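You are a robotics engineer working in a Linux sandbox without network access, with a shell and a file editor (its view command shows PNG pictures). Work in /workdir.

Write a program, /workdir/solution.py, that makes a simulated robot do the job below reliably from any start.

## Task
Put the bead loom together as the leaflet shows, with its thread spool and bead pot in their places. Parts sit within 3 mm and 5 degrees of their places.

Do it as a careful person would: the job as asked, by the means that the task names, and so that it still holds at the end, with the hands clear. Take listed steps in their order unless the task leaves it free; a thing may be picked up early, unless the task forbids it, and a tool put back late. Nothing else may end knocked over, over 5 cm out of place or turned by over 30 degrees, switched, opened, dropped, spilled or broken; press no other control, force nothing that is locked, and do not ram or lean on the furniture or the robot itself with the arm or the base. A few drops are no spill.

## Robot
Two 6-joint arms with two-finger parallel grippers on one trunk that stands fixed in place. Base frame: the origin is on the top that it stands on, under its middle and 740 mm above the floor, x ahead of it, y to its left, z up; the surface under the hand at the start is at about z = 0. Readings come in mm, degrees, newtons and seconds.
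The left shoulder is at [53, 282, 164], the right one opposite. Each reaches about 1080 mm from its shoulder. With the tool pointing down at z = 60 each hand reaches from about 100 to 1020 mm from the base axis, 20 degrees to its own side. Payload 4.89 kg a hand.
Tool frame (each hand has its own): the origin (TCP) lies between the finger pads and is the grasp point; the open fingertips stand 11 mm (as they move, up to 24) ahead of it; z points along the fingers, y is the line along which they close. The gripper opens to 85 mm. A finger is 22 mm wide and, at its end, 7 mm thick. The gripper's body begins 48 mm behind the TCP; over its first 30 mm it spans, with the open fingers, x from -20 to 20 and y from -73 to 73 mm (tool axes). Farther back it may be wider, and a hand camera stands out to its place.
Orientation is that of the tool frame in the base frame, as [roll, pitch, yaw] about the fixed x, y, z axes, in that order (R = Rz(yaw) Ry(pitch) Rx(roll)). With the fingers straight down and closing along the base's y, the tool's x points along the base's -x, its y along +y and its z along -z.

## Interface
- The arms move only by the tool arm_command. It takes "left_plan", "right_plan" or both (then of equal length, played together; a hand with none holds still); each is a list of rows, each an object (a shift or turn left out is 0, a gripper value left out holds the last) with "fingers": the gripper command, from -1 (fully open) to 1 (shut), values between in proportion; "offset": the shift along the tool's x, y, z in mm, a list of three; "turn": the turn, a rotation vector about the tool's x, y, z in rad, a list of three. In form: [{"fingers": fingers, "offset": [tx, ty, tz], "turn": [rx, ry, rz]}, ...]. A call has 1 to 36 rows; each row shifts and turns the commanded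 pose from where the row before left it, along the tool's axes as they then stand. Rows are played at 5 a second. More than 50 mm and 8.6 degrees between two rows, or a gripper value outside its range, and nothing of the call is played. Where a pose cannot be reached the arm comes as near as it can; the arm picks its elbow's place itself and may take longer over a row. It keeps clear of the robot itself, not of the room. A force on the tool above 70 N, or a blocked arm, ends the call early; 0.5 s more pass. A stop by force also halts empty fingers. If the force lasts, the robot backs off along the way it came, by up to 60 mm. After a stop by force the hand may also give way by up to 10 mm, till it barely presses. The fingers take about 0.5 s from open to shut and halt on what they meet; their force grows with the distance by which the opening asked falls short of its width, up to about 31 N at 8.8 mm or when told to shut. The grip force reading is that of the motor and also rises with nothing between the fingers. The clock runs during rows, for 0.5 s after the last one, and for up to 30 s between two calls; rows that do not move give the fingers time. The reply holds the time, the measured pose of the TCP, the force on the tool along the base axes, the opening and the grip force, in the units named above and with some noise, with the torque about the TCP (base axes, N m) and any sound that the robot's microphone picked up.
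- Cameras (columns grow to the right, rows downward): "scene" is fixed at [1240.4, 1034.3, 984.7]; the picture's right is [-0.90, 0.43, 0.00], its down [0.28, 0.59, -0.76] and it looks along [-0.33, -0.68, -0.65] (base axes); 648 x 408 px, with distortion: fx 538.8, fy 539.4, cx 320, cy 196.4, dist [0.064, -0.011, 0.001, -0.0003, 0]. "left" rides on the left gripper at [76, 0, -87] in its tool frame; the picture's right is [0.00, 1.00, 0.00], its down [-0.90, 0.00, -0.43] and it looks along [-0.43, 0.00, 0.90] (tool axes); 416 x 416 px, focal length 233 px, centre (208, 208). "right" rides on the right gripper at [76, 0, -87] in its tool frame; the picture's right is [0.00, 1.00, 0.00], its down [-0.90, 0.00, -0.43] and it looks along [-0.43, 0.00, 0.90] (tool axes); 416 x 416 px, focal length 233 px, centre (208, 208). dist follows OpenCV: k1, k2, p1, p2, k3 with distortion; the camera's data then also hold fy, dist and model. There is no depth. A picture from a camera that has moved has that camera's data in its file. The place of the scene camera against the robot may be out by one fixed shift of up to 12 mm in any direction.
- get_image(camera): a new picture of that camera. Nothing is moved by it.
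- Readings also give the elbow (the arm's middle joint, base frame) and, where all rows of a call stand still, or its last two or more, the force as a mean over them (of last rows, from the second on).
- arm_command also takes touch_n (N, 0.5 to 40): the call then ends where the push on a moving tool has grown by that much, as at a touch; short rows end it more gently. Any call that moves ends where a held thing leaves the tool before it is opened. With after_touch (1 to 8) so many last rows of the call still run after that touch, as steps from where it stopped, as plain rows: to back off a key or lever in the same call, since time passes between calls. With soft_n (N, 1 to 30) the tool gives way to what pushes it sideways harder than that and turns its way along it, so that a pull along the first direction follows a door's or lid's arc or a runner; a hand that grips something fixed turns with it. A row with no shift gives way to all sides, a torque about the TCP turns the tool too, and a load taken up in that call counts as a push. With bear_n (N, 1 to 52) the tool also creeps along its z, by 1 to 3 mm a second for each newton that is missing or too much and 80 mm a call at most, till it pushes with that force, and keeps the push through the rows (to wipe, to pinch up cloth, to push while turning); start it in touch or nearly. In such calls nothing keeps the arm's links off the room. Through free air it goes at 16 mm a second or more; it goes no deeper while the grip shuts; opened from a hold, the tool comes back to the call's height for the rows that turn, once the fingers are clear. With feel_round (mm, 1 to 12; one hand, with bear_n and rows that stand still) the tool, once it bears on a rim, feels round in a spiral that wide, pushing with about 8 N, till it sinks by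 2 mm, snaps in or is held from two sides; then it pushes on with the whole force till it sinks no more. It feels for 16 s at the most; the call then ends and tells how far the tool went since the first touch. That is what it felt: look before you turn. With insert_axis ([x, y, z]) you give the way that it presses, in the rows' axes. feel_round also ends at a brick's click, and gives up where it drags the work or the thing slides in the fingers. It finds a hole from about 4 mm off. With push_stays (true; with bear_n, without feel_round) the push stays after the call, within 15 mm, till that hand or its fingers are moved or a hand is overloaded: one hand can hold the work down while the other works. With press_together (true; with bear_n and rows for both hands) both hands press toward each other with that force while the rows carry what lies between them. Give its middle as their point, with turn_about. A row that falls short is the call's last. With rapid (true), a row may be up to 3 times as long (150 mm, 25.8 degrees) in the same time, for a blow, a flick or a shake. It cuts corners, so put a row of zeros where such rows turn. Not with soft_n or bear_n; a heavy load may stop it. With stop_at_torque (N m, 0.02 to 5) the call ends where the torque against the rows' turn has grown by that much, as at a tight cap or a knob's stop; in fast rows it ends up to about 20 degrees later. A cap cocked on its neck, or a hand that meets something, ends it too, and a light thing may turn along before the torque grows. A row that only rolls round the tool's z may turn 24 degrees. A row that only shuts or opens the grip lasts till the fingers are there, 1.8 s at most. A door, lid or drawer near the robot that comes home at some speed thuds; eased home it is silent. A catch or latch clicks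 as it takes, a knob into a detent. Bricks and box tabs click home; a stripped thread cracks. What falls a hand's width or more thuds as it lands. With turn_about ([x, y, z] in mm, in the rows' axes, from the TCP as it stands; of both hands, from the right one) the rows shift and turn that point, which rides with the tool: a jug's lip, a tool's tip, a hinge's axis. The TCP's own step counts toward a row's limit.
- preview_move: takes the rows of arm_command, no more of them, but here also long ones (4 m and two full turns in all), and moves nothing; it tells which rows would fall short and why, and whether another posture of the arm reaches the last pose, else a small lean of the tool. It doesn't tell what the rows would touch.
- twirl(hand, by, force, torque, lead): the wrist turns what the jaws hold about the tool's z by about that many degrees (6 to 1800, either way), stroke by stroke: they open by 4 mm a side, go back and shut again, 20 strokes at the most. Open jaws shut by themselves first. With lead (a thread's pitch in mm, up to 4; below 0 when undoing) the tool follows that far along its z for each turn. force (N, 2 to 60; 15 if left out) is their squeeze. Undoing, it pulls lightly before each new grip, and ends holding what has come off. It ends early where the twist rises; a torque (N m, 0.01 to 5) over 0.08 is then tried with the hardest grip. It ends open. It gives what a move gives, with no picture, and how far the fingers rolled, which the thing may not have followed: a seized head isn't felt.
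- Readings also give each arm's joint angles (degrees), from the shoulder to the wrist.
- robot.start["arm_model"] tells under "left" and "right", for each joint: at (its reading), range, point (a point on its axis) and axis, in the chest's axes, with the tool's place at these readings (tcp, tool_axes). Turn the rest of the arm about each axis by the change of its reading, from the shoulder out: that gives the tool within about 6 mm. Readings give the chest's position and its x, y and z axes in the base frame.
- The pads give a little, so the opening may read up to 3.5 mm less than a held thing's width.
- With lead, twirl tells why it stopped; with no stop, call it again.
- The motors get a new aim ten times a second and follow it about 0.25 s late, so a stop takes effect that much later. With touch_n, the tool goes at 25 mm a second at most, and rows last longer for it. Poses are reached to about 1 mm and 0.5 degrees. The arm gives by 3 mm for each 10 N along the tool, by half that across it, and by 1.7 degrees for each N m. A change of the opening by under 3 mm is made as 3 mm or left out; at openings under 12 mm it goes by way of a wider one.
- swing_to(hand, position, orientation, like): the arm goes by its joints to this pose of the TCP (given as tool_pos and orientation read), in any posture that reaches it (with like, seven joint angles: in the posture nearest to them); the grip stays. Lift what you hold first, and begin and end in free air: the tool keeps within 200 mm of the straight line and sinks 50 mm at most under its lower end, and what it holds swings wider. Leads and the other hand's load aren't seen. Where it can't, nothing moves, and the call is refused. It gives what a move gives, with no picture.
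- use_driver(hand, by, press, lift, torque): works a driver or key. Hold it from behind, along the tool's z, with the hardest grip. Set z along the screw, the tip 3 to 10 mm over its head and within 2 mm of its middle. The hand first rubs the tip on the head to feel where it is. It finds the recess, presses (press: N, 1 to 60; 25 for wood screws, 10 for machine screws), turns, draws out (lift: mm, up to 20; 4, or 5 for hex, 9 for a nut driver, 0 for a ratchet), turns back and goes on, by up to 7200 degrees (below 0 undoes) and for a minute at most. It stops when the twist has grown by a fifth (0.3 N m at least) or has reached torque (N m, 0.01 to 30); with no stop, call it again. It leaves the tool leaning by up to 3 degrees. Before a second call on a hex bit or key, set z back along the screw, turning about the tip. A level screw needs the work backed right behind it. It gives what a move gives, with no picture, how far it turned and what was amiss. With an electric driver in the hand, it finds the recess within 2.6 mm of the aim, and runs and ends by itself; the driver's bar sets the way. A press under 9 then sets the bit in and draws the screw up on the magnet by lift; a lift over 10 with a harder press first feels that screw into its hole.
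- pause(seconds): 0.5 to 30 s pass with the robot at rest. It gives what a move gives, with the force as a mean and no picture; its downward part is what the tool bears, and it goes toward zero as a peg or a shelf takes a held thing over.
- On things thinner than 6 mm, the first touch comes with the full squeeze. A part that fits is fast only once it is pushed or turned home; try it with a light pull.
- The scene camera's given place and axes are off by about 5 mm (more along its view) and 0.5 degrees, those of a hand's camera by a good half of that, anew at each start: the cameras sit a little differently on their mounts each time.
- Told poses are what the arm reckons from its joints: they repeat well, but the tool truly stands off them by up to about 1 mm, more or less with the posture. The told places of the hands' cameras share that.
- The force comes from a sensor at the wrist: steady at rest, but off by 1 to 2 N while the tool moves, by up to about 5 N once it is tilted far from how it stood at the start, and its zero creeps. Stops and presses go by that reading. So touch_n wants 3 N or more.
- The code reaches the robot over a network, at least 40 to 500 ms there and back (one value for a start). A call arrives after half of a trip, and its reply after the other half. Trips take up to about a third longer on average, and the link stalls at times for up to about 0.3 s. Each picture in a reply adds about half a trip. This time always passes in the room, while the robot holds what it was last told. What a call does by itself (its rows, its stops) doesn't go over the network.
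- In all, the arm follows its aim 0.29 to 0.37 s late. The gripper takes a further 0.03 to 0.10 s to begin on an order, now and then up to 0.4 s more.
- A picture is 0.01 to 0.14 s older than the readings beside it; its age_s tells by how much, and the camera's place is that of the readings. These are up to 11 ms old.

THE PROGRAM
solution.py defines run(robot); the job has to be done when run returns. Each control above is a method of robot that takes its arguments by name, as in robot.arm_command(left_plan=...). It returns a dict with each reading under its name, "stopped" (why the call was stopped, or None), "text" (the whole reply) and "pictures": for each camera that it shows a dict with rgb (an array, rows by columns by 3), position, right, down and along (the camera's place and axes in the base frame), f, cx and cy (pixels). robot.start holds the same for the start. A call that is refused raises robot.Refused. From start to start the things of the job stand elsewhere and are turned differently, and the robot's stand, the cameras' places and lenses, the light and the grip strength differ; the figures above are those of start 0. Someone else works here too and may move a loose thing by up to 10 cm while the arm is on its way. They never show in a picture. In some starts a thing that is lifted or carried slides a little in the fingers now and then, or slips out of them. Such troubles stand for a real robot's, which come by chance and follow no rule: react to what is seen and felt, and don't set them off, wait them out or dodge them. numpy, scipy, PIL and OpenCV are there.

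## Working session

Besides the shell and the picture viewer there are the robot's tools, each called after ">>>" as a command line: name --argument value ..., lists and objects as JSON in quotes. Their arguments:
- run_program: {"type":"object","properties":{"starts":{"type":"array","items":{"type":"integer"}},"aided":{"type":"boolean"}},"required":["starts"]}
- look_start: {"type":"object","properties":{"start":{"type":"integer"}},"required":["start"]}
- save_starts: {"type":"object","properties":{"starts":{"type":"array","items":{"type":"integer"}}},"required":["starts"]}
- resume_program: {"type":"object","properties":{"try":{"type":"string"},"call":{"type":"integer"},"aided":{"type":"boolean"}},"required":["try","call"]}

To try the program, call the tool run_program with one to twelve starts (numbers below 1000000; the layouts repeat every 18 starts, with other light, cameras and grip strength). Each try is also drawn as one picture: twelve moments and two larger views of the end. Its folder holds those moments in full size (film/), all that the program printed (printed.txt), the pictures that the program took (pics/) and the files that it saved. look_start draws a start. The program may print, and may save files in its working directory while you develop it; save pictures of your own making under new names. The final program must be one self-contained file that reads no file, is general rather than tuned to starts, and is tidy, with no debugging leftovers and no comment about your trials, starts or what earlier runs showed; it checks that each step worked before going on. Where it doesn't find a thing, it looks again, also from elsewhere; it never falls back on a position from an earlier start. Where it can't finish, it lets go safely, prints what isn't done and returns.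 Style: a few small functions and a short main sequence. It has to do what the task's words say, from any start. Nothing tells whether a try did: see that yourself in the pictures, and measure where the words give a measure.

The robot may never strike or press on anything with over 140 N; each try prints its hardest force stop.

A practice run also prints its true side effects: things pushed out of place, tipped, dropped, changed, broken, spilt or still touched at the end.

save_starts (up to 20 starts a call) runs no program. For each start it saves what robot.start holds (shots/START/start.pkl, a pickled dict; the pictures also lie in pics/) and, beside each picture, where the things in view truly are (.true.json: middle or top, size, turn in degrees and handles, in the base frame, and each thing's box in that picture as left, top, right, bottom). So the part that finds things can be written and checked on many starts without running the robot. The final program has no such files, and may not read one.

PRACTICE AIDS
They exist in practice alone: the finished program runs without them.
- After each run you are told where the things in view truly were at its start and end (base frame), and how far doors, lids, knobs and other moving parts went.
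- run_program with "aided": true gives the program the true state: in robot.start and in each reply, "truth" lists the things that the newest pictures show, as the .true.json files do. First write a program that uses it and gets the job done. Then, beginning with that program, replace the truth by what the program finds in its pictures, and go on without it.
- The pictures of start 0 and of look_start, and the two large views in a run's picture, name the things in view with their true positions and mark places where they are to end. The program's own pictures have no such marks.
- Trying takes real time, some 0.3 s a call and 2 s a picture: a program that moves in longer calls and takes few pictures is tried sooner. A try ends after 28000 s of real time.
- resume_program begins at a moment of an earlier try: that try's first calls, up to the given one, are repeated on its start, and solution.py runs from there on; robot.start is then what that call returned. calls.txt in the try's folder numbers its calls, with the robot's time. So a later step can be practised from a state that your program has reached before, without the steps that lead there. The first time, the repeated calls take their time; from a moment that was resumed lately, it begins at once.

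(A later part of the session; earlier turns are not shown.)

```bash
cd /workdir; cat src/d_see.py | head -260
```

```text
# ---------------------------------------------------------------- pictures

COLOURS = {      # red, green and blue, then how far hue and brightness may stray (as logarithms)
    "table": ((160, 160, 160), 0.035, 0.75), "card": ((172, 164, 155), 0.035, 0.9),
    "white": ((215, 207, 199), 0.08, 0.3), "steel": ((100, 100, 100), 0.06, 0.85),
    "wood": ((186, 144, 99), 0.1, 0.45), "well": ((167, 129, 90), 0.1, 0.5),
    "slot": ((104, 77, 51), 0.14, 0.55), "walnut": ((88, 64, 47), 0.13, 0.65),
    "teal": ((34, 92, 92), 0.45, 0.9), "red": ((145, 53, 50), 0.4, 0.8),
    "brass": ((150, 124, 72), 0.31, 0.9), "orange": ((222, 126, 64), 0.28, 0.55),
    "purple": ((70, 42, 90), 0.4, 0.8), "glass": ((98, 60, 47), 0.24, 0.6),
    "floor": ((140, 113, 91), 0.11, 0.9), "unknown": ((160, 160, 160), 1e-3, 1e-3)}
OPPONENT = np.array([[1, -1, 0], [0.5, 0.5, -1], [0.12, 0.12, 0.12]], np.float32)
GAMMA = 2.2


def hues_of(rgb):
    """Two numbers that shade leaves unchanged, and the brightness."""
    return np.log(np.float32(rgb) + 8) @ np.float32([[1, 0, 1 / 3], [-1, 1, 1 / 3], [0, -1, 1 / 3]])


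COLOUR_INDEX = {name: index for index, name in enumerate(COLOURS)}
COLOUR_HUES = hues_of([rgb for rgb, _, _ in COLOURS.values()])
COLOUR_SPANS = np.float32([(hue, hue, brightness) for _, hue, brightness in COLOURS.values()])


def likeness(hues, index):
    """From 0 to 1: how well the hues fit the colour, or the colours, with this index."""
    off = (hues - COLOUR_HUES[index]) / COLOUR_SPANS[index]
    return 1 / (1 + np.einsum("...i,...i", off, off) ** 2)


def commonest_grey(views):
    """The colour that most of the pale parts of these views have, which is the table's."""
    rgb = np.vstack([cv2.resize(view.rgb, (80, 80), interpolation=cv2.INTER_AREA).reshape(-1, 3) for view in views])
    rgb = rgb[(rgb.min(1) > 70) & (rgb.max(1) < 252)]
    hues = hues_of(rgb)[:, :2]
    alike = np.abs(hues[::150, None] - hues).max(2) < 0.015
    return np.median(rgb[alike[alike.sum(1).argmax()]], axis=0)


class Camera:
    """What has been learnt about a hand's camera: how it sits on its mount and how it renders the table."""

    def __init__(self):
        self.mount, self.grey = np.eye(4), None


class View:
    """A picture, with the place that it was taken from and the parts of the gripper that it shows."""

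    def __init__(self, picture, camera, gripper):
        self.camera, self.gripper = camera, gripper
        self.given = shift(*picture["position"])
        axes = np.stack([picture["right"], picture["down"], picture["along"]], 1)
        self.given[:3, :3] = Rotation.from_matrix(axes).as_matrix()
        self.nudge = np.eye(4)
        focus = picture["f"]
        self.lens = np.array([[focus, 0, picture["cx"] - 0.5], [0, focus, picture["cy"] - 0.5], [0, 0, 1]])
        self.rgb = picture["rgb"]
        self.size = np.array(self.rgb.shape[1::-1])

    @cached_property
    def hues(self):
        rgb = self.rgb * (160 / self.camera.grey)
        rgb = np.where(self.rgb.min(2, keepdims=True) > 242, rgb.mean(2, keepdims=True), rgb)      # glare has no hue
        return hues_of(cv2.GaussianBlur(rgb, (0, 0), 0.7))

    @cached_property
    def bare(self):
        """From 0 to 1: how much each pixel looks like the table, which is grey and even."""
        brightness = self.hues[..., 2]
        variance = cv2.blur(brightness ** 2, (5, 5)) - cv2.blur(brightness, (5, 5)) ** 2
        return self.likeness("table") / (1 + (variance / 0.07 ** 2) ** 2) * (self.rgb.max(2) < 248)

    @cached_property
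    def tones(self):
        """The picture in linear light, where blur shifts no edge; a fourth layer sets card off from the table."""
        linear = np.float32(self.rgb / self.camera.grey) ** GAMMA
        return np.dstack([linear @ OPPONENT.T, 0.3 * np.float32(self.likeness("card"))])

    @property
    def pose(self):
        return self.given @ self.camera.mount @ self.nudge

    @property
    def eye(self):
        return self.pose[:3, 3]

    def project(self, points):
        local = carry(inverse(self.pose), points)
        return (local @ self.lens[:2].T / np.maximum(local[..., 2:], 1e-3)).clip(-3e3, 3e3)

    def shows(self, pixels, margin=2):
        return ((pixels > margin) & (pixels < self.size - 1 - margin)).all(-1)

    def ground(self):
        """Where each pixel's line of sight meets the table's plane."""
        pixels = np.stack(np.meshgrid(*map(np.arange, self.size), [1]), -1)[:, :, 0]
        rays = np.float32(pixels) @ np.float32(self.pose[:3, :3] @ inverse(self.lens)).T
        return self.eye - rays * self.eye[2] / np.minimum(rays[..., 2:], -1e-3)

    def likeness(self, colour):
        return likeness(self.hues, COLOUR_INDEX[colour])

    def unexplained(self, things):
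        """Which pixels show neither the gripper nor one of these things."""
        expected = np.full(self.size[::-1], COLOUR_INDEX["unknown"], np.uint8)
        covered = np.zeros_like(expected)
        solids = [solid for thing in things for solid in thing.solids()]
        for solid in sorted(solids, key=lambda solid: solid.corners()[:, 2].max()) + self.gripper:
            corners = solid.corners()
            if carry(inverse(self.pose), corners)[:, 2].min() > 5:
                outline = cv2.convexHull(np.int32(self.project(corners).round()))
                any_colour = solid.colour in ("card", "unknown")
                image, value = (covered, 1) if any_colour else (expected, COLOUR_INDEX[solid.colour])
                cv2.fillConvexPoly(image, outline, value)
                cv2.polylines(image, [outline], True, value, 3)
        return (likeness(self.hues, expected) < 0.3) & (covered == 0)


def sample(image, pixels):
    pixels = np.float32(pixels)
    return cv2.remap(image, pixels[..., 0], pixels[..., 1], cv2.INTER_CUBIC, borderMode=cv2.BORDER_REPLICATE)


# ---------------------------------------------------------------- fitting shapes by their edges

def leeway(shifts, turns, frame=np.eye(4)):
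    """How far a pose may be off, along and about a frame's axes: a matrix that turns six unit errors into a step."""
    return np.kron(np.eye(2), frame[:3, :3]) * np.r_[shifts, np.radians(turns)]


ON_TABLE = leeway((8, 8, 0), (0, 0, 5))
ARM_ERROR = leeway((0.5, 0.5, 0.5), (0.1, 0.1, 0.1))
MOUNT_ERROR = leeway((2.5, 2.5, 5), (0.3, 0.3, 0.3))


def in_seat(kind):
    """The leeway of a part that seems to be in a seat, where only a rod can be slanted."""
    return leeway((4, 4, 2), (4, 4, 4) if kind in RODS else (0, 0, 4))


def propped_up(kind):
    """The leeway of a part that lies on something. The pot's slant hardly shows, as its jar is clear."""
    return leeway((8, 8, 4), (0, 0, 5) if kind == "pot" else (4, 4, 5))


@dataclass
class Edges:
    """Points on a thing's edges that a view should show, and what should lie on their two sides."""
    points: np.ndarray       # in the thing's frame
    directions: np.ndarray
    contrast: np.ndarray     # the expected change of tone across the edge; zero where only the shading changes

    @property
    def trust(self):
        return np.where(self.contrast.any(1), 1, 0.4)


def in_line(thing, other, eye):
    """Whether two things may overlap as seen from eye."""
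    towards = np.array([each.middle - eye for each in (thing, other)])
    radii = np.array([np.linalg.norm(BOUNDS[each.kind].half) for each in (thing, other)])
    spans = np.arcsin(np.minimum(radii / np.linalg.norm(towards, axis=1), 1))
    return dot(*unit(towards)) > np.cos(spans.sum())


def visible_edges(thing, view, things):
    own, eye, focus = [solid for solid in thing.solids() if solid.colour != "glass"], view.eye, view.lens[0, 0]
    others = [other for other in things if other is not thing and in_line(thing, other, eye)]
    solids = own + [solid for other in others for solid in other.solids()] + view.gripper
    spacing = 3 * np.linalg.norm(thing.middle - eye) / focus
    points, directions = map(np.vstack, zip(*[solid.edges(eye, spacing) for solid in own if solid.colour != "unknown"]))
    side_on = np.linalg.norm(np.cross(directions, unit(points - eye)), axis=1) > 0.25
    keep = view.shows(view.project(points), 6) & side_on
    if keep.any():
        keep[keep] = cast(solids, eye, points[keep])[0] > np.linalg.norm(points[keep] - eye, axis=1) - 0.4
    if not keep.any():
        return None
    points, directions = points[keep], directions[keep]
    across = unit(np.cross(points - eye, directions)) * np.linalg.norm(points - eye, axis=1, keepdims=True) / focus
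    beside = points + np.array([-2.2, -0.6, 0.6, 2.2])[:, None, None] * across
    _, met, faces = (found.reshape(4, -1) for found in cast(solids, eye, beside.reshape(-1, 3)))
    colours = [solid.colour for solid in solids] + ["table"]
    names = np.array(colours)[met]
    tones = np.array([np.r_[OPPONENT @ COLOURS[name][0], 60 * (name == "card")] for name in colours])[met]
    clean = (names[0] == names[1]) & (names[2] == names[3]) & (names != "unknown").all(0)
    crease = (faces[0] == faces[1]) & (faces[1] != faces[2]) & (faces[2] == faces[3])
    keep = clean & ((names[1] != names[2]) | crease)
    contrast = tones[2] - tones[1]
    contrast[np.linalg.norm(contrast, axis=1) < 25] = 0
    if keep.any():
        return Edges(carry(inverse(thing.pose), points[keep]), directions[keep] @ thing.pose[:3, :3], contrast[keep])


def match_edges(edges, pose, view, reach):
    """Looks across each edge for its step in the picture.

    Gives the points, the way across in pixels per mm, how far off the step lies in pixels, and its weight.
    """
    points, directions = carry(pose, edges.points), edges.directions @ pose[:3, :3].T
    pixels = view.project(points)
    slopes = np.stack([view.project(points + 0.1 * axis) - pixels for axis in np.eye(3)], -1) / 0.1
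    along = unit(np.einsum("nij,nj->ni", slopes, directions))
    normal = along[:, ::-1] * [-1, 1]
    offsets = np.arange(-reach - 1, reach + 1.01, 0.5)
    lines = pixels[:, None] + offsets[:, None] * normal[:, None]
    profile = sum(sample(view.tones, lines + side * along[:, None]) for side in (-1, 0, 1)) / 3
    gain = 160 / GAMMA / np.clip(profile[..., 2].mean(1) / 0.36, 0.03, None) ** (1 - 1 / GAMMA)
    change, offsets = (profile[:, 2:] - profile[:, :-2]) * gain[:, None, None], offsets[1:-1]
    known = edges.contrast.any(1, keepdims=True)
    strength = np.where(known, dot(change, unit(edges.contrast)[:, None]), np.linalg.norm(change[..., :3], axis=2))
    before, here, after = strength[:, :-2], strength[:, 1:-1], strength[:, 2:]
    peaks = np.where((here >= before) & (here > after), np.maximum(here, 0), 0)
    best = np.arange(len(points)), (peaks * np.exp(-0.7 * (offsets[1:-1] / reach) ** 2)).argmax(1)
    bulge = np.maximum(2 * here[best] - before[best] - after[best], 1e-6)
    off = offsets[1:-1][best[1]] + np.clip(0.25 * (after[best] - before[best]) / bulge, -0.25, 0.25)
    weight = np.clip((peaks[best] - 2) / 8, 0, 1) * edges.trust * view.shows(pixels)
    return points, np.einsum("nij,ni->nj", slopes, normal), off, weight


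def motion_terms(points, pull, frame):
    """How a small step of a frame, in its own axes, moves points along pull."""
    axes = frame[:3, :3]
    return np.hstack([pull @ axes, np.cross(points - frame[:3, 3], pull) @ axes])


def fit(leeways, views, things, calibrate=False):
    """Moves things, each within its leeway, till their edges lie on those in the views.

    Tells for each what share of its edges was found. With calibrate, the cameras' mounts are corrected too.
    """
    cameras = {view.camera: MOUNT_ERROR for view in views if calibrate}
    free = {**leeways, **{view: ARM_ERROR for view in views}, **cameras}
    columns = {key: slice(6 * index, 6 * index + 6) for index, key in enumerate(free)}
    total = np.zeros(6 * len(free))
    for view in views:
        view.nudge = np.eye(4)
    widest = max([5] + [BOUNDS[thing.kind].half.max() / 15 for thing in leeways])
    for stage, reach in enumerate(np.geomspace(widest, 2.5, 6).tolist() + [2.5] * 2):
        if stage in (0, 4):
            edges = {(thing, view): visible_edges(thing, view, things) for thing in leeways for view in views}
        normal, right = np.eye(len(total)), -total
        tally = {thing: np.array([0.0, 4.0]) for thing in leeways}
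        for (thing, view), seen in edges.items():
            if seen is None:
                continue
            points, pull, off, weight = match_edges(seen, thing.pose, view, reach)
            tally[thing] += weight @ (np.abs(off) < 1.3), seen.trust.sum()
            terms = np.zeros((len(points), len(total)))
            terms[:, columns[thing]] = motion_terms(points, pull, shift(*thing.middle)) @ free[thing]
            for key in (view, view.camera) if calibrate else (view,):
                terms[:, columns[key]] = -motion_terms(points, pull, view.pose) @ free[key]
            weight = weight / (1 + (off / (0.3 * reach)) ** 2)
            normal += terms.T * weight @ terms
            right += terms.T * weight @ off
        change = np.linalg.solve(normal, right)
        total += change
```

```bash
cd /workdir; cat src/d_see.py | tail -n +261; cat src/d_wroom.py
```

```text
        for thing in leeways:
            thing.pose = nudged(thing.kind, thing.pose, free[thing] @ change[columns[thing]])
        for view in views:
            view.nudge = view.nudge @ step_pose(ARM_ERROR @ change[columns[view]])
        for camera in cameras:
            camera.mount = camera.mount @ step_pose(MOUNT_ERROR @ change[columns[camera]])
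    return {thing: found / expected for thing, (found, expected) in tally.items()}


# ---------------------------------------------------------------- the table

CELL = 5.0
CELLS = np.stack(np.meshgrid(np.arange(140, 1200, CELL), np.arange(-900, 900, CELL), [0.0], indexing="ij"), -1)[:, :, 0]
TABLE_WIDTH = 1210.0
KIT_BEYOND = 380.0       # the kit lies on the far part of the table


def colour_map(colours, views, things):
    """For each cell of the table's plane, the share of views that show one of the colours there; NaN if unseen."""
    votes, counts = np.zeros((2,) + CELLS.shape[:2])
    for view in views:
        pixels = view.project(CELLS)
        x, y = np.int32(pixels.round().clip(0, view.size - 1)).transpose(2, 0, 1)
        shown = view.shows(pixels) & view.unexplained(things)[y, x]
        votes += shown & (np.max([view.likeness(colour) for colour in colours], 0)[y, x] > 0.4)
        counts += shown
    return votes / np.where(counts > 0, counts, np.nan)


def table_top(views):
    """Which cells lie on the table: the palest stretch of its width, out to where that ends."""
    paleness = np.nan_to_num(colour_map(["table", "card"], views, []) - 0.5)
    sums = ndimage.uniform_filter1d(paleness, int(TABLE_WIDTH / CELL), axis=1, mode="constant").cumsum(0)
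    far, middle, _ = CELLS.reshape(-1, 3)[sums.argmax()]
    return (CELLS[..., 0] <= far + CELL) & (np.abs(CELLS[..., 1] - middle) < TABLE_WIDTH / 2)


def ground_clearance(things):
    """How far each cell lies from the nearest of these things, as seen from above."""
    cells = CELLS.reshape(-1, 3)
    away = [BOUNDS[thing.kind].at(thing.pose).distance(cells + thing.middle * UP) for thing in things]
    return np.min(away + [np.full(len(cells), np.inf)], 0).reshape(CELLS.shape[:2])


def open_ground(views, things, top):
    """Which cells hold nothing but these things: on the table, or beside it over the floor. Chinks don't count."""
    plain = np.where(top, ~(colour_map(["table"], views, things) < 0.4), colour_map(["floor"], views, things) > 0.4)
    clearance = ground_clearance(things)
    blots = ndimage.label(ndimage.binary_opening(~plain & (clearance > 15), np.ones((7, 7))))[0]
    free = ~np.isin(blots, blots[(blots > 0) & (clearance > 50)])      # blots that hug known things are their shadows
    return np.any([ndimage.binary_opening(free & area, np.ones((21, 21))) for area in (top, ~top)], 0)


def look_up(cells, points):
    """What a map of the cells holds at these points."""
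    index = np.int32(((points[..., :2] - CELLS[0, 0, :2]) / CELL).round().clip(0, np.array(cells.shape) - 1))
    return cells[index[..., 0], index[..., 1]]


# ---------------------------------------------------------------- finding things

HALO = 5.0
FOUND, LIKELY, CERTAIN = 0.6, 0.75, 0.9      # merits of a fit, which count the edges found and the colours met


def speckles(solids):
    """Points scattered over a shape, small pieces getting more than their share; their normals and colours."""
    chance = np.random.default_rng(0)
    shares = np.sqrt([(solid.colour != "unknown") * solid.half @ np.roll(solid.half, 1) for solid in solids])
    found = []
    for solid, count in zip(solids, np.int32(260 * shares / shares.sum())):
        points = carry(solid.pose, chance.uniform(-1, 1, (count, 3)) * solid.half)
        depths = solid.distance(points)
        normals = unit(np.stack([solid.distance(points + 1e-3 * axis) - depths for axis in np.eye(3)], 1))
        points -= depths[:, None] * normals
        bare = np.all([other.distance(points) > (-1 if other is solid else 0.005) for other in solids], 0)
        found.append(np.c_[points, normals, np.full(count, COLOUR_INDEX[solid.colour])][bare])
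    found = np.vstack(found)
    return found[:, :3], found[:, 3:6], np.int32(found[:, 6])


class Search:
    """Looks for a thing in views, by the colours that the other things don't explain and then by its edges."""

    def __init__(self, model, views, others, area=None):
        self.model, self.kind, self.views, self.others = model, model.kind, views, others
        self.chance, self.seats = np.random.default_rng(len(others)), free_seats(self.kind, others, others)
        self.size = BOUNDS[self.kind].half.max()
        self.scale = max(1, self.size / 50)
        self.points, self.normals, colours = speckles(replace(model, pose=np.eye(4)).solids())
        colours, self.layers = np.unique(colours, return_inverse=True)
        self.open, self.votes = [view.unexplained(others) for view in views], []
        for view in views:
            hits = np.stack([likeness(view.hues, index) for index in colours])
            hits *= area is None or look_up(area, view.ground())
            self.votes.append(np.float32(hits - self.scale * view.bare))

    def scores(self, poses):
        """High where the thing's colours lie on it and not beside it, below zero where it would cover bare table."""
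        points = np.vstack([self.points, self.points + HALO * self.normals])
        points = np.float32(np.c_[points, np.ones(len(points))].T)
        total, weights = 0, 0.1 * len(self.points)
        for view, is_open, votes in zip(self.views, self.open, self.votes):
            local = inverse(view.pose) @ poses
            projected = np.float32(view.lens @ local[:, :3]) @ points
            x, y, depth = projected.reshape(len(poses), 3, 2, -1).transpose(1, 2, 0, 3)
            x, y = (np.int32((value / np.maximum(depth, 1)).clip(0, limit - 1) + 0.5)
                    for value, limit in zip((x, y), view.size))
            shown = (x > 0) & (x < view.size[0] - 1) & (y > 0) & (y < view.size[1] - 1) & (depth > 1) & is_open[y, x]
            towards = unit(np.einsum("nij,ni->nj", local[:, :3, :3], -(local @ BOUNDS[self.kind].pose[:, 3])[:, :3]))
            weight = np.maximum(np.float32(towards) @ np.float32(self.normals.T), 0) * shown.all(0)
            on, beside = votes[self.layers, y, x]
            total, weights = total + dot(weight, on - 0.5 * np.maximum(beside, 0)), weights + weight.sum(1)
        return total / weights

    def guesses(self, count, propped):
        """Poses that put some point of the thing on some pixel of its colour: on the table, or propped up."""
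        poses, grounds = [np.zeros((0, 4, 4))], [view.ground() for view in self.views]
        for layer in set(self.layers):
            spots = [ground[is_open & (votes[layer] > 0.5)]
                     for ground, is_open, votes in zip(grounds, self.open, self.votes)]
            sights = np.vstack([np.c_[each, view.eye - each] for each, view in zip(spots, self.views)])
            share = int(count * np.mean(self.layers == layer)) if len(sights) else 0
            spots, rays = np.hsplit(self.chance.choice(sights, share), 2)
            batch = step_pose(np.outer(self.chance.uniform(0, 2 * np.pi, share), np.r_[0, 0, 0, UP]))
            batch = batch @ self.chance.choice(ATTITUDES[self.kind], share)
            if propped:
                tilts = self.chance.normal(size=(share, 2)) * self.chance.choice([0, 0.1, 0.5], (share, 1))
                tilts *= self.kind != "pot"
                heights = self.chance.choice([5, 5, 10, 20, 20, 35, 55, 80], share)
                batch = nudged(self.kind, batch, np.c_[np.outer(heights, UP), tilts, np.zeros(share)])
            points = carry(batch, self.chance.choice(self.points[self.layers == layer], share)[:, None])[:, 0]
            batch[:, :3, 3] += spots + rays * points[:, 2:] / rays[:, 2:] - points
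            poses.append(batch)
        return np.vstack(poses)

    def climb(self, poses, spread):
        """The best poses that random steps find near these, best first and without repeats."""
        for scale in np.geomspace(1.5, 0.15, 10):
            steps = scale * self.chance.normal(size=(len(poses), 28, 6))
            steps *= self.chance.random(steps.shape) < 0.6
            steps[:, 0] = 0
            trials = nudged(self.kind, poses[:, None], steps @ spread.T)
            scores = self.scores(trials.reshape(-1, 4, 4)).reshape(trials.shape[:2])
            poses, scores = trials[np.arange(len(poses)), scores.argmax(1)], scores.max(1)
        distinct = []
        for pose in poses[np.argsort(-scores)][:(scores > 0.5 * scores.max()).sum()]:
            if all(max(mismatch(self.kind, pose, other)) > max(12, self.size / 5) for other in distinct):
                distinct.append(pose)
        return distinct

    def fitted(self, pose, spread):
        """The merit of fitting the thing's edges from this pose, and the pose that comes of it."""
        trial = replace(self.model, pose=pose)
        share = fit({trial: spread}, self.views, self.others)[trial]
        note("    fit", self.kind, trial.middle, round(share, 2), self.scores(trial.pose[None]))
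        return share + 0.5 * self.scores(trial.pose[None])[0], trial.pose

    def is_seated(self, pose):
        return any(sits_at(Thing(self.kind, pose), seat) for seat in self.seats)

    def judged(self, pose, spread):
        """The same, with more merit for a pose in a free seat, and less for one that floats or sinks into things."""
        merit, pose = self.fitted(pose, spread)
        if self.kind in RODS and not self.is_seated(pose):
            laid = laid_down(self.kind, pose, self.others)
            if max(mismatch(self.kind, pose, laid)) > 0.7:
                merit, pose = max((merit - 0.2, pose), self.fitted(laid, ON_TABLE), key=itemgetter(0))
        sunk = np.mean(distances(carry(pose, self.points - 2 * self.normals), self.others, 0) < -0.5)
        return merit + (0.1 if self.is_seated(pose) else -sunk), pose

    def best_fit(self, poses, spread):
        """The best of the fits from these poses; a second try along the thing's length frees one that caught short."""
        if not len(poses):
            return 0, None
        best = max((self.judged(pose, spread) for pose in poses), key=itemgetter(0))
        along = np.eye(3)[BOUNDS[self.kind].half.argmax()] * self.size / 6
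        slide = spread @ np.linalg.pinv(spread) @ np.r_[best[1][:3, :3] @ along, 0, 0, 0]
        retries = [self.judged(moved(best[1], sign * slide[:3]), spread) for sign in (-1, 1) if best[0] < CERTAIN]
        return max([best] + retries, key=itemgetter(0))

    def best_guess(self, area, propped):
        """The best fit that random guesses in the area lead to. Things with like ends are tried both ways round."""
        seeds = []
        for _ in range(round(self.scale)):
            poses = self.guesses(8000, propped)
            middles = (poses @ BOUNDS[self.kind].pose[:, 3])[:, :3]
            poses = poses[look_up(area, middles) & (distances(middles, self.others, 1) > 0)]
            scores = [score for first in range(0, len(poses), 250) for score in self.scores(poses[first:first + 250])]
            seeds += list(poses[np.argsort(scores)[::-1][:24]])
        spread = propped_up(self.kind) if propped else ON_TABLE
        poses = self.climb(np.array(seeds), spread * np.repeat([self.scale, 2], 3))[:5] if seeds else []
        poses += [pose @ turn("z", 180) for pose in poses if self.kind in ("base", "rest", "stand", "leaflet", "plate")]
        return self.best_fit(poses, spread)


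def locate(model, views, others, spread):
    """The merit and pose of the best fit near where a thing is expected."""
    search = Search(model, views, others)
    merit, pose = search.judged(model.pose, spread)
    if merit < CERTAIN:
        nearby = search.climb(np.tile(model.pose, (6, 1, 1)), spread)[:2]
        merit, pose = better_of(model.kind, (merit, pose), search.best_fit([model.pose] + nearby, spread))
    if SHAPES[model.kind][0].round:
        pose = pose @ step_pose(-step_between(model.pose, pose) * np.r_[0, 0, 0, UP])
    note("  locate", model.kind, round(merit, 2), pose)
    return merit, pose


def find(model, views, others, top, best=(0, None)):
    """The merit and pose of the best fit anywhere on the kit's part of the table, given the best one so far."""
    kind, area = model.kind, ndimage.binary_erosion(top, iterations=4) & (CELLS[..., 0] > KIT_BEYOND)
    search = Search(model, views, others, top if kind == "leaflet" else area)
    seats = [seat for seat in search.seats if search.scores(seat[None]) > 0.1]
    best = better_of(kind, best, search.best_fit(seats, in_seat(kind)))
    for propped in (False, True) if kind in PLACES else (False,):
        if best[0] < CERTAIN:
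            best = better_of(kind, best, search.best_guess(area, propped))
    note("  find", model.kind, round(best[0], 2), best[1])
    return best


def better_of(kind, first, second):
    """Of two fits the first, which is the likelier one, unless the second is clearly better and truly another."""
    if first[0] < FOUND:
        return max(first, second, key=itemgetter(0))
    if second[0] < first[0] + 0.05:
        return first
    away, turned = mismatch(kind, first[1], second[1])
    return second if away > 3 or turned > 10 else first


def locate_held(part, tool, view, others):
    """The merit and pose of the best fit for a part between this tool's pads; only a rod is fitted along them."""
    along = 2.5 if part.kind in RODS else 0
    return Search(part, [view], others).fitted(part.pose, leeway((along, 1.2, 0), (0.4, 0.8, 0.4), tool))


# ---------------------------------------------------------------- what is where

class Room:
    """What is known of the table and the things on it."""

    def __init__(self):
        self.things = []
        self.top = self.ground = None      # the cells that lie on the table, and those that are open ground
        self.in_doubt = True

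    def all(self, kind):
        return [thing for thing in self.things if thing.kind == kind]

    def besides(self, *left_out):
        return [thing for thing in self.things if thing not in left_out]

    def missing(self):
        return [kind for kind, count in STOCK.items() if len(self.all(kind)) < count]

    def riders(self, holder):
        """The parts that sit in a thing."""
        return [part for part in self.things if seat_of(part, [holder])[0]]

    def open_work(self):
        """The first kind of part in the leaflet's order that isn't all in place: its loose parts and empty seats."""
        for base, kind in product(self.all("base"), PLACES):
            seated = self.riders(base)
            if empty := free_seats(kind, [base], seated):
                return [part for part in self.all(kind) if part not in seated], empty
        return [], []

    def recheck(self, thing, views, anywhere=False):
        """Brings a thing and its riders up to date, seeking it anywhere if asked to. Tells whether it was found."""
        group = [thing] + self.riders(thing)
        model = replace(thing, parts=[Thing(part.kind, inverse(thing.pose) @ part.pose) for part in group[1:]])
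        others = self.besides(*group)
        flat = thing.kind not in PLACES or abs(corners_of(thing.solids())[:, 2].min()) < 0.3
        spread = in_seat(thing.kind) if seat_of(thing, others)[0] else ON_TABLE if flat else propped_up(thing.kind)
        merit, pose = locate(model, views, others, spread)
        if anywhere and merit < (CERTAIN if thing.kind in PLACES else LIKELY):
            merit, pose = find(model, views, others, self.top, (merit, pose))
        if merit < FOUND:
            return False
        motion = pose @ inverse(thing.pose)
        for member in group:
            member.pose = motion @ member.pose
        self.settle(thing)
        return True

    def settle(self, part):
        """Takes a part that is about in a seat to be exactly in it."""
        holder, seat = seat_of(part, self.things)
        if holder:
            part.pose = seat

    def discover(self, kind, views):
        """Adds a thing of this kind, and with the stand its plates. Tells whether there was one."""
        loads = [[Thing("plate", place) for place in RACK[:4]]] if kind == "stand" and not self.all("plate") else []
        for parts in loads + [[]]:
            merit, pose = find(Thing(kind, np.eye(4), parts), views, self.things, self.top)
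            if merit > FOUND:
                self.things += [Thing(kind, pose)] + [Thing(part.kind, pose @ part.pose) for part in parts]
                self.settle(self.things[-1])
                return True
        return False

    def take_stock(self, views):
        """Checks all that is known against views of the whole table, and finds what is missing."""
        if self.top is None:
            self.top = table_top(views)
        for kind, count in STOCK.items():
            for thing in self.all(kind):
                if not self.recheck(thing, views, anywhere=True) and kind in PLACES:
                    self.things.remove(thing)
            while len(self.all(kind)) < count and self.discover(kind, views):
                pass
            if kind == "base" and self.ground is None:
                fit({base: ON_TABLE for base in self.all(kind)}, views, self.things, calibrate=True)
        if self.ground is None and len(self.all("leaflet")) == STOCK["leaflet"]:
            fit({thing: ON_TABLE for thing in self.things if thing.kind in ("base", "rest", "leaflet")},
                views, self.things, calibrate=True)
            self.ground = open_ground(views, self.things, self.top)
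        self.in_doubt = False
```

```bash
cd /workdir; cat src/e_plan.py src/e_shove.py
```

```text
# ---------------------------------------------------------------- keeping clear

LINKS = ((8, 56, 60), (4, 60, 60), (16, 62, 45), (4, 43, 43), (2, 43, 43), (4, 43, 43), (2, 43, 43), (4, 43, 43))
BALL_LINK, BALL_SHARE, BALL_RADIUS = map(np.array, zip(*[
    (link, share, first + share * (last - first))
    for link, (count, first, last) in enumerate(LINKS) for share in np.linspace(0, 1, count)]))
BODY_BALLS = np.vstack([solid.balls() for solid in PALM + CAMERA_HOUSINGS])
TIGHT = np.array([0.8, 8.0, 10.0])       # the least clearance for the fingers, the hand's body and the arm
ROOMY = np.array([5.0, 22.0, 35.0])
IN_TRANSIT = np.array([25.0, 25.0, 30.0])


@lru_cache(None)
def finger_balls(gap):
    """The corners of the fingertips, then balls that fill the fingers."""
    tips = [(x, side * (gap / 2 + y), tip_ahead(gap), 0) for x in (-11, 0, 11) for y in (0, 7) for side in (-1, 1)]
    return np.vstack([tips] + [solid.balls() for solid in finger_solids(gap)])


def ball_clearance(poses, balls, things):
    return (distances(carry(poses, balls[:, :3]), things, 26 + balls[:, 3].max()) - balls[:, 3]).min(-1)


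def arm_clearance(side, joints, things):
    corners = arm_at(side, joints)[1]
    first, last = corners[..., BALL_LINK, :], corners[..., BALL_LINK + 1, :]
    return (distances(first + BALL_SHARE[:, None] * (last - first), things, 100) - BALL_RADIUS).min(-1)


def clearances(side, joints, balls, things):
    """The room left round these balls (the fingers and what they hold), the hand's body and the arm."""
    tools = arm_at(side, joints)[0]
    return np.stack([ball_clearance(tools, balls, things), ball_clearance(tools, BODY_BALLS, things),
                     arm_clearance(side, joints, things)], -1)


def crowding(room_left, which):
    """What it costs to come this near to things with the fingers (0), the hand's body (1) or the arm (2)."""
    lack = np.maximum(ROOMY[which] - room_left, 0) / (ROOMY - TIGHT)[which]
    return np.where(lack > 1, np.inf, 3 * lack ** 2)


def joint_line(start, end):
    return np.linspace(start, end, int(np.abs(end - start)[:5].max() / 1.2 + abs(end - start)[5] / 8) + 2)


def find_route(side, start, end, balls, things):
    """Joint angles to pass through from start to end without touching anything, or None."""
    needs = np.minimum(IN_TRANSIT, clearances(side, np.array([start, end]), balls, things) - 2)
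    if needs[1].min() < -4:
        return None

    def is_free(a, b, need):
        line = joint_line(a, b)
        arm_is_free = (arm_clearance(side, line, things) > need[2]).all()
        return arm_is_free and (clearances(side, line, balls, things) > need).all()

    if is_free(start, end, needs.min(0)):
        return [end]
    chance = np.random.default_rng(0)
    exits = [[], []]
    for attempt in range(150):
        for which, joints in enumerate((start, end)):
            rise = np.array([0, -1, 0, -1, 0, 0]) * (4 + 4 * (attempt % 8))
            via = joints + rise + chance.normal(size=6) * [4, 3, 10, 12, 8, 0] * min(attempt // 8, 6) / 3
            via = via.clip(JOINT_LOW, JOINT_HIGH)
            if not is_free(joints, via, needs[which]):
                continue
            exits[which].append(via)
            for other in exits[1 - which][::-1][:4]:
                if is_free(via, other, IN_TRANSIT):
                    return [via, other][::1 - 2 * which] + [end]
    return None


# ---------------------------------------------------------------- choosing grips

BACK_OFF = 55.0
# How deep each part goes into its seat, and how far it may slide in the fingers and still be seated straight.
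ENTRY = {"plate": 12.0, "spool": 32.0, "pot": 8.0, "roller": 18.0, "bar": 14.0}
MOST_SLIP = {"plate": 20.0, "spool": 25.0, "pot": 16.0, "roller": 3.0, "bar": 3.0}
LOWEST_RIM = 8.0
RISE = {kind: depth + 24 for kind, depth in ENTRY.items()}


@dataclass
class Grip:
    tool: np.ndarray       # the tool's pose in the part's frame
    width: float
    opening: float
    cost: float


def grip_at(frame, pad, width, opening, cost):
    """A grip with the tool turned as frame is, and the fingertips this far past frame's origin."""
    return Grip(frame @ shift(0, 0, pad - tip_ahead(width)), width, opening, cost)


def plate_grips():
    grips = []
    for flip, tilt in product((0, 180), range(-90, 91, 10)):
        lean = turn("y", tilt) @ turn("z", flip) @ DOWN
        for x, z, cost in ((8, 48, 0), (0, 42, 0.2), (15, 55, 0.3), (0, 34, 0.5), (16, 63, 1), (-14, 36, 1)):
            grips += [grip_at(shift(x, 0, z) @ lean, 11, 12, opening, cost + extra)
                      for opening, extra in ((26, 0), (20, 0.7))]
        slant = np.radians(abs(tilt))
        clear_of_table = -np.sign(tilt) * (9 * np.sin(slant) + 11 * np.cos(slant) - 4)
        for z, (y, cost) in product((44, 28), ((0, 2.5), (clear_of_table, 3.5))):
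            grips.append(grip_at(shift(0, y, z) @ turn("z", -90) @ lean, 9, 60, 74, cost))
    return grips


def rod_grips(diameter):
    grips = []
    for roll, along, depth in product(range(-40, 41, 10), (0, -14, 14), (3, 4, 5, 7, 10)):
        slant = np.radians(abs(roll))
        frame = shift(0, 0, along) @ turn("y", 90 + roll)
        pad = (depth - 11 * np.sin(slant)) / np.cos(slant)
        cost = 16 / depth ** 1.3 + abs(along) / 20 + 4 * slant ** 2
        grips += [grip_at(frame, pad, diameter, diameter + spare, cost + extra) for spare, extra in ((14, 0), (7, 1))]
    return grips


def drum_grips(diameter, heights):
    return [grip_at(shift(0, 0, z) @ turn("y", tilt) @ DOWN, 10, diameter, diameter + spare, cost + extra)
            for (z, cost), tilt, (spare, extra) in product(heights, range(-150, 151, 10), ((16, 0), (8, 1)))]


def usable(kind, grips):
    """The grips in which nothing but the pads touches the part."""
    def room_left(grip):
        balls = np.vstack([finger_balls(grip.opening), BODY_BALLS])
        return min((solid.distance(carry(grip.tool, balls[:, :3])) - balls[:, 3]).min() for solid in SHAPES[kind])

    return [grip for grip in grips if room_left(grip) > 2.5]


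def spins(step):
    return [turn("z", angle) for angle in np.arange(0, 360, step)]


GRIPS = {kind: usable(kind, grips) for kind, grips in {
    "plate": plate_grips(), "roller": rod_grips(22), "bar": rod_grips(12),
    "spool": drum_grips(32, ((22, 0), (30, 0.5))), "pot": drum_grips(40, ((26, 0), (31, 0.5)))}.items()}
ROD_SYMMETRIES = np.array([spin @ turn("x", flip) for spin in spins(5) for flip in (0, 180)])
SYMMETRIES = {"plate": np.eye(4)[None], "roller": ROD_SYMMETRIES, "bar": ROD_SYMMETRIES,
              "spool": np.array([spin @ flip for spin in spins(15) for flip in (np.eye(4), shift(0, 0, 38) @ DOWN)]),
              "pot": np.array(spins(15))}


@dataclass
class Transfer:
    """How one arm moves a part: the grip, and the part's pose where it is taken and where it is set down."""
    part: Thing
    side: str
    grip: Grip
    source: np.ndarray
    target: np.ndarray
    cost: float

    @property
    def tools(self):
        return [self.source @ self.grip.tool, self.target @ self.grip.tool]


class GripCosts:
    """What each grip costs at one pose of a part, for each way that the part can be turned into itself."""

    def __init__(self, side, kind, grips, pose, things, failed=()):
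        self.side, self.things, self.grips = side, things, grips
        self.poses = pose @ SYMMETRIES[kind]
        tools = self.poses[None] @ np.array([grip.tool for grip in self.grips])[:, None]
        self.stations = np.stack([tools, tools @ shift(0, 0, -BACK_OFF), shift(0, 0, RISE[kind]) @ tools], 2)
        tilt = np.degrees(np.arccos(np.clip(-tools[..., 2, 2], -1, 1)))
        lowest = np.array([carry(row, finger_balls(grip.opening)[:12, :3])[..., 2].min(1)
                           for row, grip in zip(tools, self.grips)])
        likely = (tilt < 75) & (lowest > TIGHT[0])
        self.joints = np.full(tilt.shape + (3, 6), np.nan)
        self.joints[likely] = joints_for(side, self.stations[likely])
        stretch = np.maximum(30 - self.joints[..., 2].min(-1), 0) / 16
        self.costs = np.where(np.isfinite(stretch), (tilt / 28) ** 2 + stretch ** 2, np.inf)
        for tool in (tool for transfer in failed if transfer.side == side for tool in transfer.tools):
            self.costs += 2 * np.exp(-(((tools - tool) / [0.4, 0.4, 0.4, 30]) ** 2).sum((2, 3)))
        self.known = np.isinf(self.costs)

    def work_out(self, totals):
        """Adds the cost of crowding for the most promising grips that still lack it."""
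        totals = np.where(self.known, np.inf, totals)
        batch = np.argsort(totals, None)[:min(200, np.isfinite(totals).sum())]
        grip, way = np.unravel_index(batch, totals.shape)
        costs = crowding(arm_clearance(self.side, self.joints[grip, way], self.things).min(1), 2)
        costs += crowding(ball_clearance(self.stations[grip, way], BODY_BALLS, self.things).min(1), 1)
        openings = np.array([self.grips[index].opening for index in grip])
        for opening in set(openings[np.isfinite(costs)]):
            at = np.isfinite(costs) & (openings == opening)
            stations = self.stations[grip[at], way[at]]
            costs[at] += crowding(ball_clearance(stations, finger_balls(opening), self.things).min(1), 0)
        self.costs[grip, way] += costs
        self.known[grip, way] = True


def join(part, source, target, limit):
    """The cheapest transfer that one grip allows between two poses, or None."""
    own = np.array([grip.cost for grip in source.grips])
    while True:
        floors = own + source.costs.min(1) + target.costs.min(1)
        best = floors.argmin()
        if not floors[best] < limit:
            return None
        first, second = source.costs[best].argmin(), target.costs[best].argmin()
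        if not source.known[best, first]:
            source.work_out(source.costs + (own + target.costs.min(1))[:, None])
        elif not target.known[best, second]:
            target.work_out(target.costs + (own + source.costs.min(1))[:, None])
        else:
            poses = source.poses[first], target.poses[second]
            return Transfer(part, source.side, source.grips[best], *poses, floors[best])


def plan_transfer(part, targets, things, failed, limit):
    """The cheapest way for either arm to take a part to one of the targets for less than limit, or None.

    Ways that are like the failed ones cost more.
    """
    others = [thing for thing in things if thing is not part]
    best = None
    for side in SIDES:
        source = GripCosts(side, part.kind, GRIPS[part.kind], part.pose, others, failed)
        for pose in targets if source.costs.min() < limit else ():
            target = GripCosts(side, part.kind, GRIPS[part.kind], pose, others, failed)
            best = join(part, source, target, best.cost if best else limit) or best
    return best


def plan_set_down(side, part, grip, targets, things):
    """The pose at one of the targets in which a held part is set down most easily and nearest by, or None."""
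    best, limit = None, np.inf
    for target in targets:
        there = GripCosts(side, part.kind, [grip], target, [thing for thing in things if thing is not part])
        there.work_out(there.costs)
        costs = there.costs[0] + np.linalg.norm(there.poses - part.pose, axis=1) @ [0.5, 0, 0, 0.005]
        if costs.min() < limit:
            best, limit = there.poses[costs.argmin()], costs.min()
    return best


# ---------------------------------------------------------------- sliding the leaflets out of the arms' way

PINCHES = [Grip(shift(0, 55, 265) @ turn("x", -29.8) @ shift(0, 0, -28) @ turn("z", angle) @ DOWN, 3, 45, 0)
           for angle in (0, 180)]
PINCH_BACK_OFF = 85.0
SKIM = 12.0       # a leaflet is carried so low that it stays upright if it slips
SHOVE_COST = 2.5


@dataclass
class Shove:
    """How one arm slides a leaflet: the grip, and the leaflet's poses along the way."""
    leaflet: Thing
    side: str
    grip: Grip
    way: np.ndarray
    cost: float


def leaflet_poses(leaflet, things, room):
    """A grid of places and turns that has the leaflet's own pose in it.

    Gives the poses with room for it, how crowded each is, and the pairs of them that are neighbours.
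    """
    clearance = ndimage.distance_transform_edt(room.ground | (ground_clearance([leaflet]) < CELL)) * CELL - CELL
    clearance = np.minimum(clearance, ground_clearance([thing for thing in things if thing is not leaflet]))
    for mirror in SIDES.values():
        clearance = np.minimum(clearance, np.linalg.norm((CELLS - SHOULDER * mirror)[..., :2], axis=-1) - 125)
    nearness = np.where(clearance < CELL, 1e4, np.exp(-clearance / 5)) * (ground_clearance([leaflet]) > CELL)
    x, y = leaflet.pose[:2, 3] % 10
    places = np.stack(np.meshgrid(np.arange(390 + x, 660, 10), np.arange(-800 + y, 800, 10), [0], indexing="ij"), -1)
    turns = np.array([moved(leaflet.pose, -leaflet.pose[:3, 3]) @ spin for spin in spins(5)])
    patch = (CELLS[:99, :99] - CELLS[49, 49]).reshape(-1, 3)
    footprints = [np.float64(BOUNDS["leaflet"].at(pose).distance(patch) < 0).reshape(99, 99) for pose in turns]
    crowded = np.concatenate([look_up(cv2.filter2D(nearness, -1, each), places) for each in footprints], -1)
    roomy = (crowded < 1e4) & (look_up(ndimage.distance_transform_edt(room.top), places) * CELL > 55)
    roomy[[0, -1]] = False
    i, j, k = np.nonzero(roomy)
    poses, index = turns[k], np.full(roomy.shape, -1)
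    poses[:, :3, 3], index[roomy] = places[i, j, 0], np.arange(len(k))
    pairs = np.vstack([np.c_[index[roomy], np.roll(index, step, (0, 1, 2))[roomy]]
                       for step in product((-1, 0, 1), repeat=3) if step > (0, 0, 0)])
    return poses, np.sqrt(np.abs(crowded[roomy])), pairs[pairs[:, 1] >= 0]


def clear_of_shoulder(poses, side, tools):
    """Whether a leaflet at these poses clears the upper arm's housing, which swings forward as the hand goes out."""
    housings = arm_at(side, joints_for(side, tools, 12))[1][..., :1, :]
    return SHAPES["leaflet"][0].distance(carry(inverse(poses), housings)[:, 0]) > 87


def plan_shove(leaflet, regret, things, room):
    """The way to slide a leaflet to the pose that is least regretted among those that it can get to, or None."""
    poses, crowded, pairs = leaflet_poses(leaflet, things, room)
    lengths = np.linalg.norm((poses[pairs[:, 0]] - poses[pairs[:, 1]]) @ np.diag([140, 0, 0, 1]), axis=(1, 2))
    regrets, shoves = regret(poses) + 6 * crowded, []
    clear = np.all([clear_of_shoulder(poses, side, hover(side, *PARKED)) for side in SIDES], 0)
    for side, grip in product(SIDES, PINCHES):
        tools = poses @ grip.tool
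        reached = np.isfinite(joints_for(side, np.stack([tools, tools @ shift(0, 0, -PINCH_BACK_OFF)]), -3)).all((0, 2))
        reached &= clear & clear_of_shoulder(poses, side, tools)
        effort = (1 + 6 * crowded) * np.linalg.norm(poses[:, :3, 3] - SHOULDER * SIDES[side], axis=1) / 500
        kept = reached[pairs].all(1)
        graph = sparse.csr_matrix(((lengths * effort[pairs].mean(1))[kept], pairs[kept].T), (len(poses),) * 2)
        starts = np.flatnonzero(reached & (near(leaflet.pose)(poses) < 25))
        if len(starts):
            efforts, previous, _ = dijkstra(graph, False, starts, True, min_only=True)
            way = [np.argmin(regrets + 0.02 * efforts)]
            cost = regrets[way[0]] + 0.02 * efforts[way[0]]
            while previous[way[0]] >= 0:
                way.insert(0, previous[way[0]])
            shoves.append(Shove(leaflet, side, grip, rounded(np.vstack([[leaflet.pose], poses[way]])), cost))
    return min(shoves, key=lambda shove: shove.cost, default=None)


def rounded(way):
    """The same way with its corners smoothed."""
    track = np.c_[way[:, :2, 3], np.unwrap(np.arctan2(way[:, 1, 0], way[:, 0, 0]))]
    x, y, yaw = ndimage.gaussian_filter1d(np.pad(track, ((3, 3), (0, 0)), "edge"), 1.0, 0, mode="nearest").T
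    return step_pose(np.c_[x, y, np.zeros((len(x), 3)), yaw])


def aside(direction):
    """The regret for a leaflet that should stand far to the left (1) or right (-1), and near the robot."""
    return lambda poses: (carry(poses, BOUNDS["leaflet"].corners()) @ [0.35, -direction, 0]).max(-1)


def near(goal):
    """The regret for a leaflet that should stand at this pose: how far off its corners are."""
    return lambda poses: np.linalg.norm(carry(poses - goal, BOUNDS["leaflet"].corners()), axis=-1).max(-1)


def shoved(clearing, leaflet, regret, room):
    """The clearing that comes of one more shove, or the same one where that gains little."""
    shoves, things = clearing
    shove = plan_shove(leaflet, regret, things, room)
    if not shove or regret(shove.way[-1]) > regret(leaflet.pose) - 35:
        return clearing
    return shoves + [shove], [Thing("leaflet", shove.way[-1]) if thing is leaflet else thing for thing in things]


def clearings(room, homes):
    """Ways to arrange the leaflets: for each the shoves that it takes, and all things as they would then stand."""
    found = [([], room.things)]
    if room.ground is not None:
        right, left = sorted(room.all("leaflet"), key=lambda leaflet: leaflet.pose[1, 3])
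        found += [shoved(found[0], left, aside(1), room), shoved(found[0], right, aside(-1), room)]
        found += [shoved(found[1], right, aside(direction), room) for direction in (-1, 1)]
        found += [shoved(found[0], leaflet, near(home), room) for leaflet, home in homes.items()]
    return list({id(clearing): clearing for clearing in found}.values())
```

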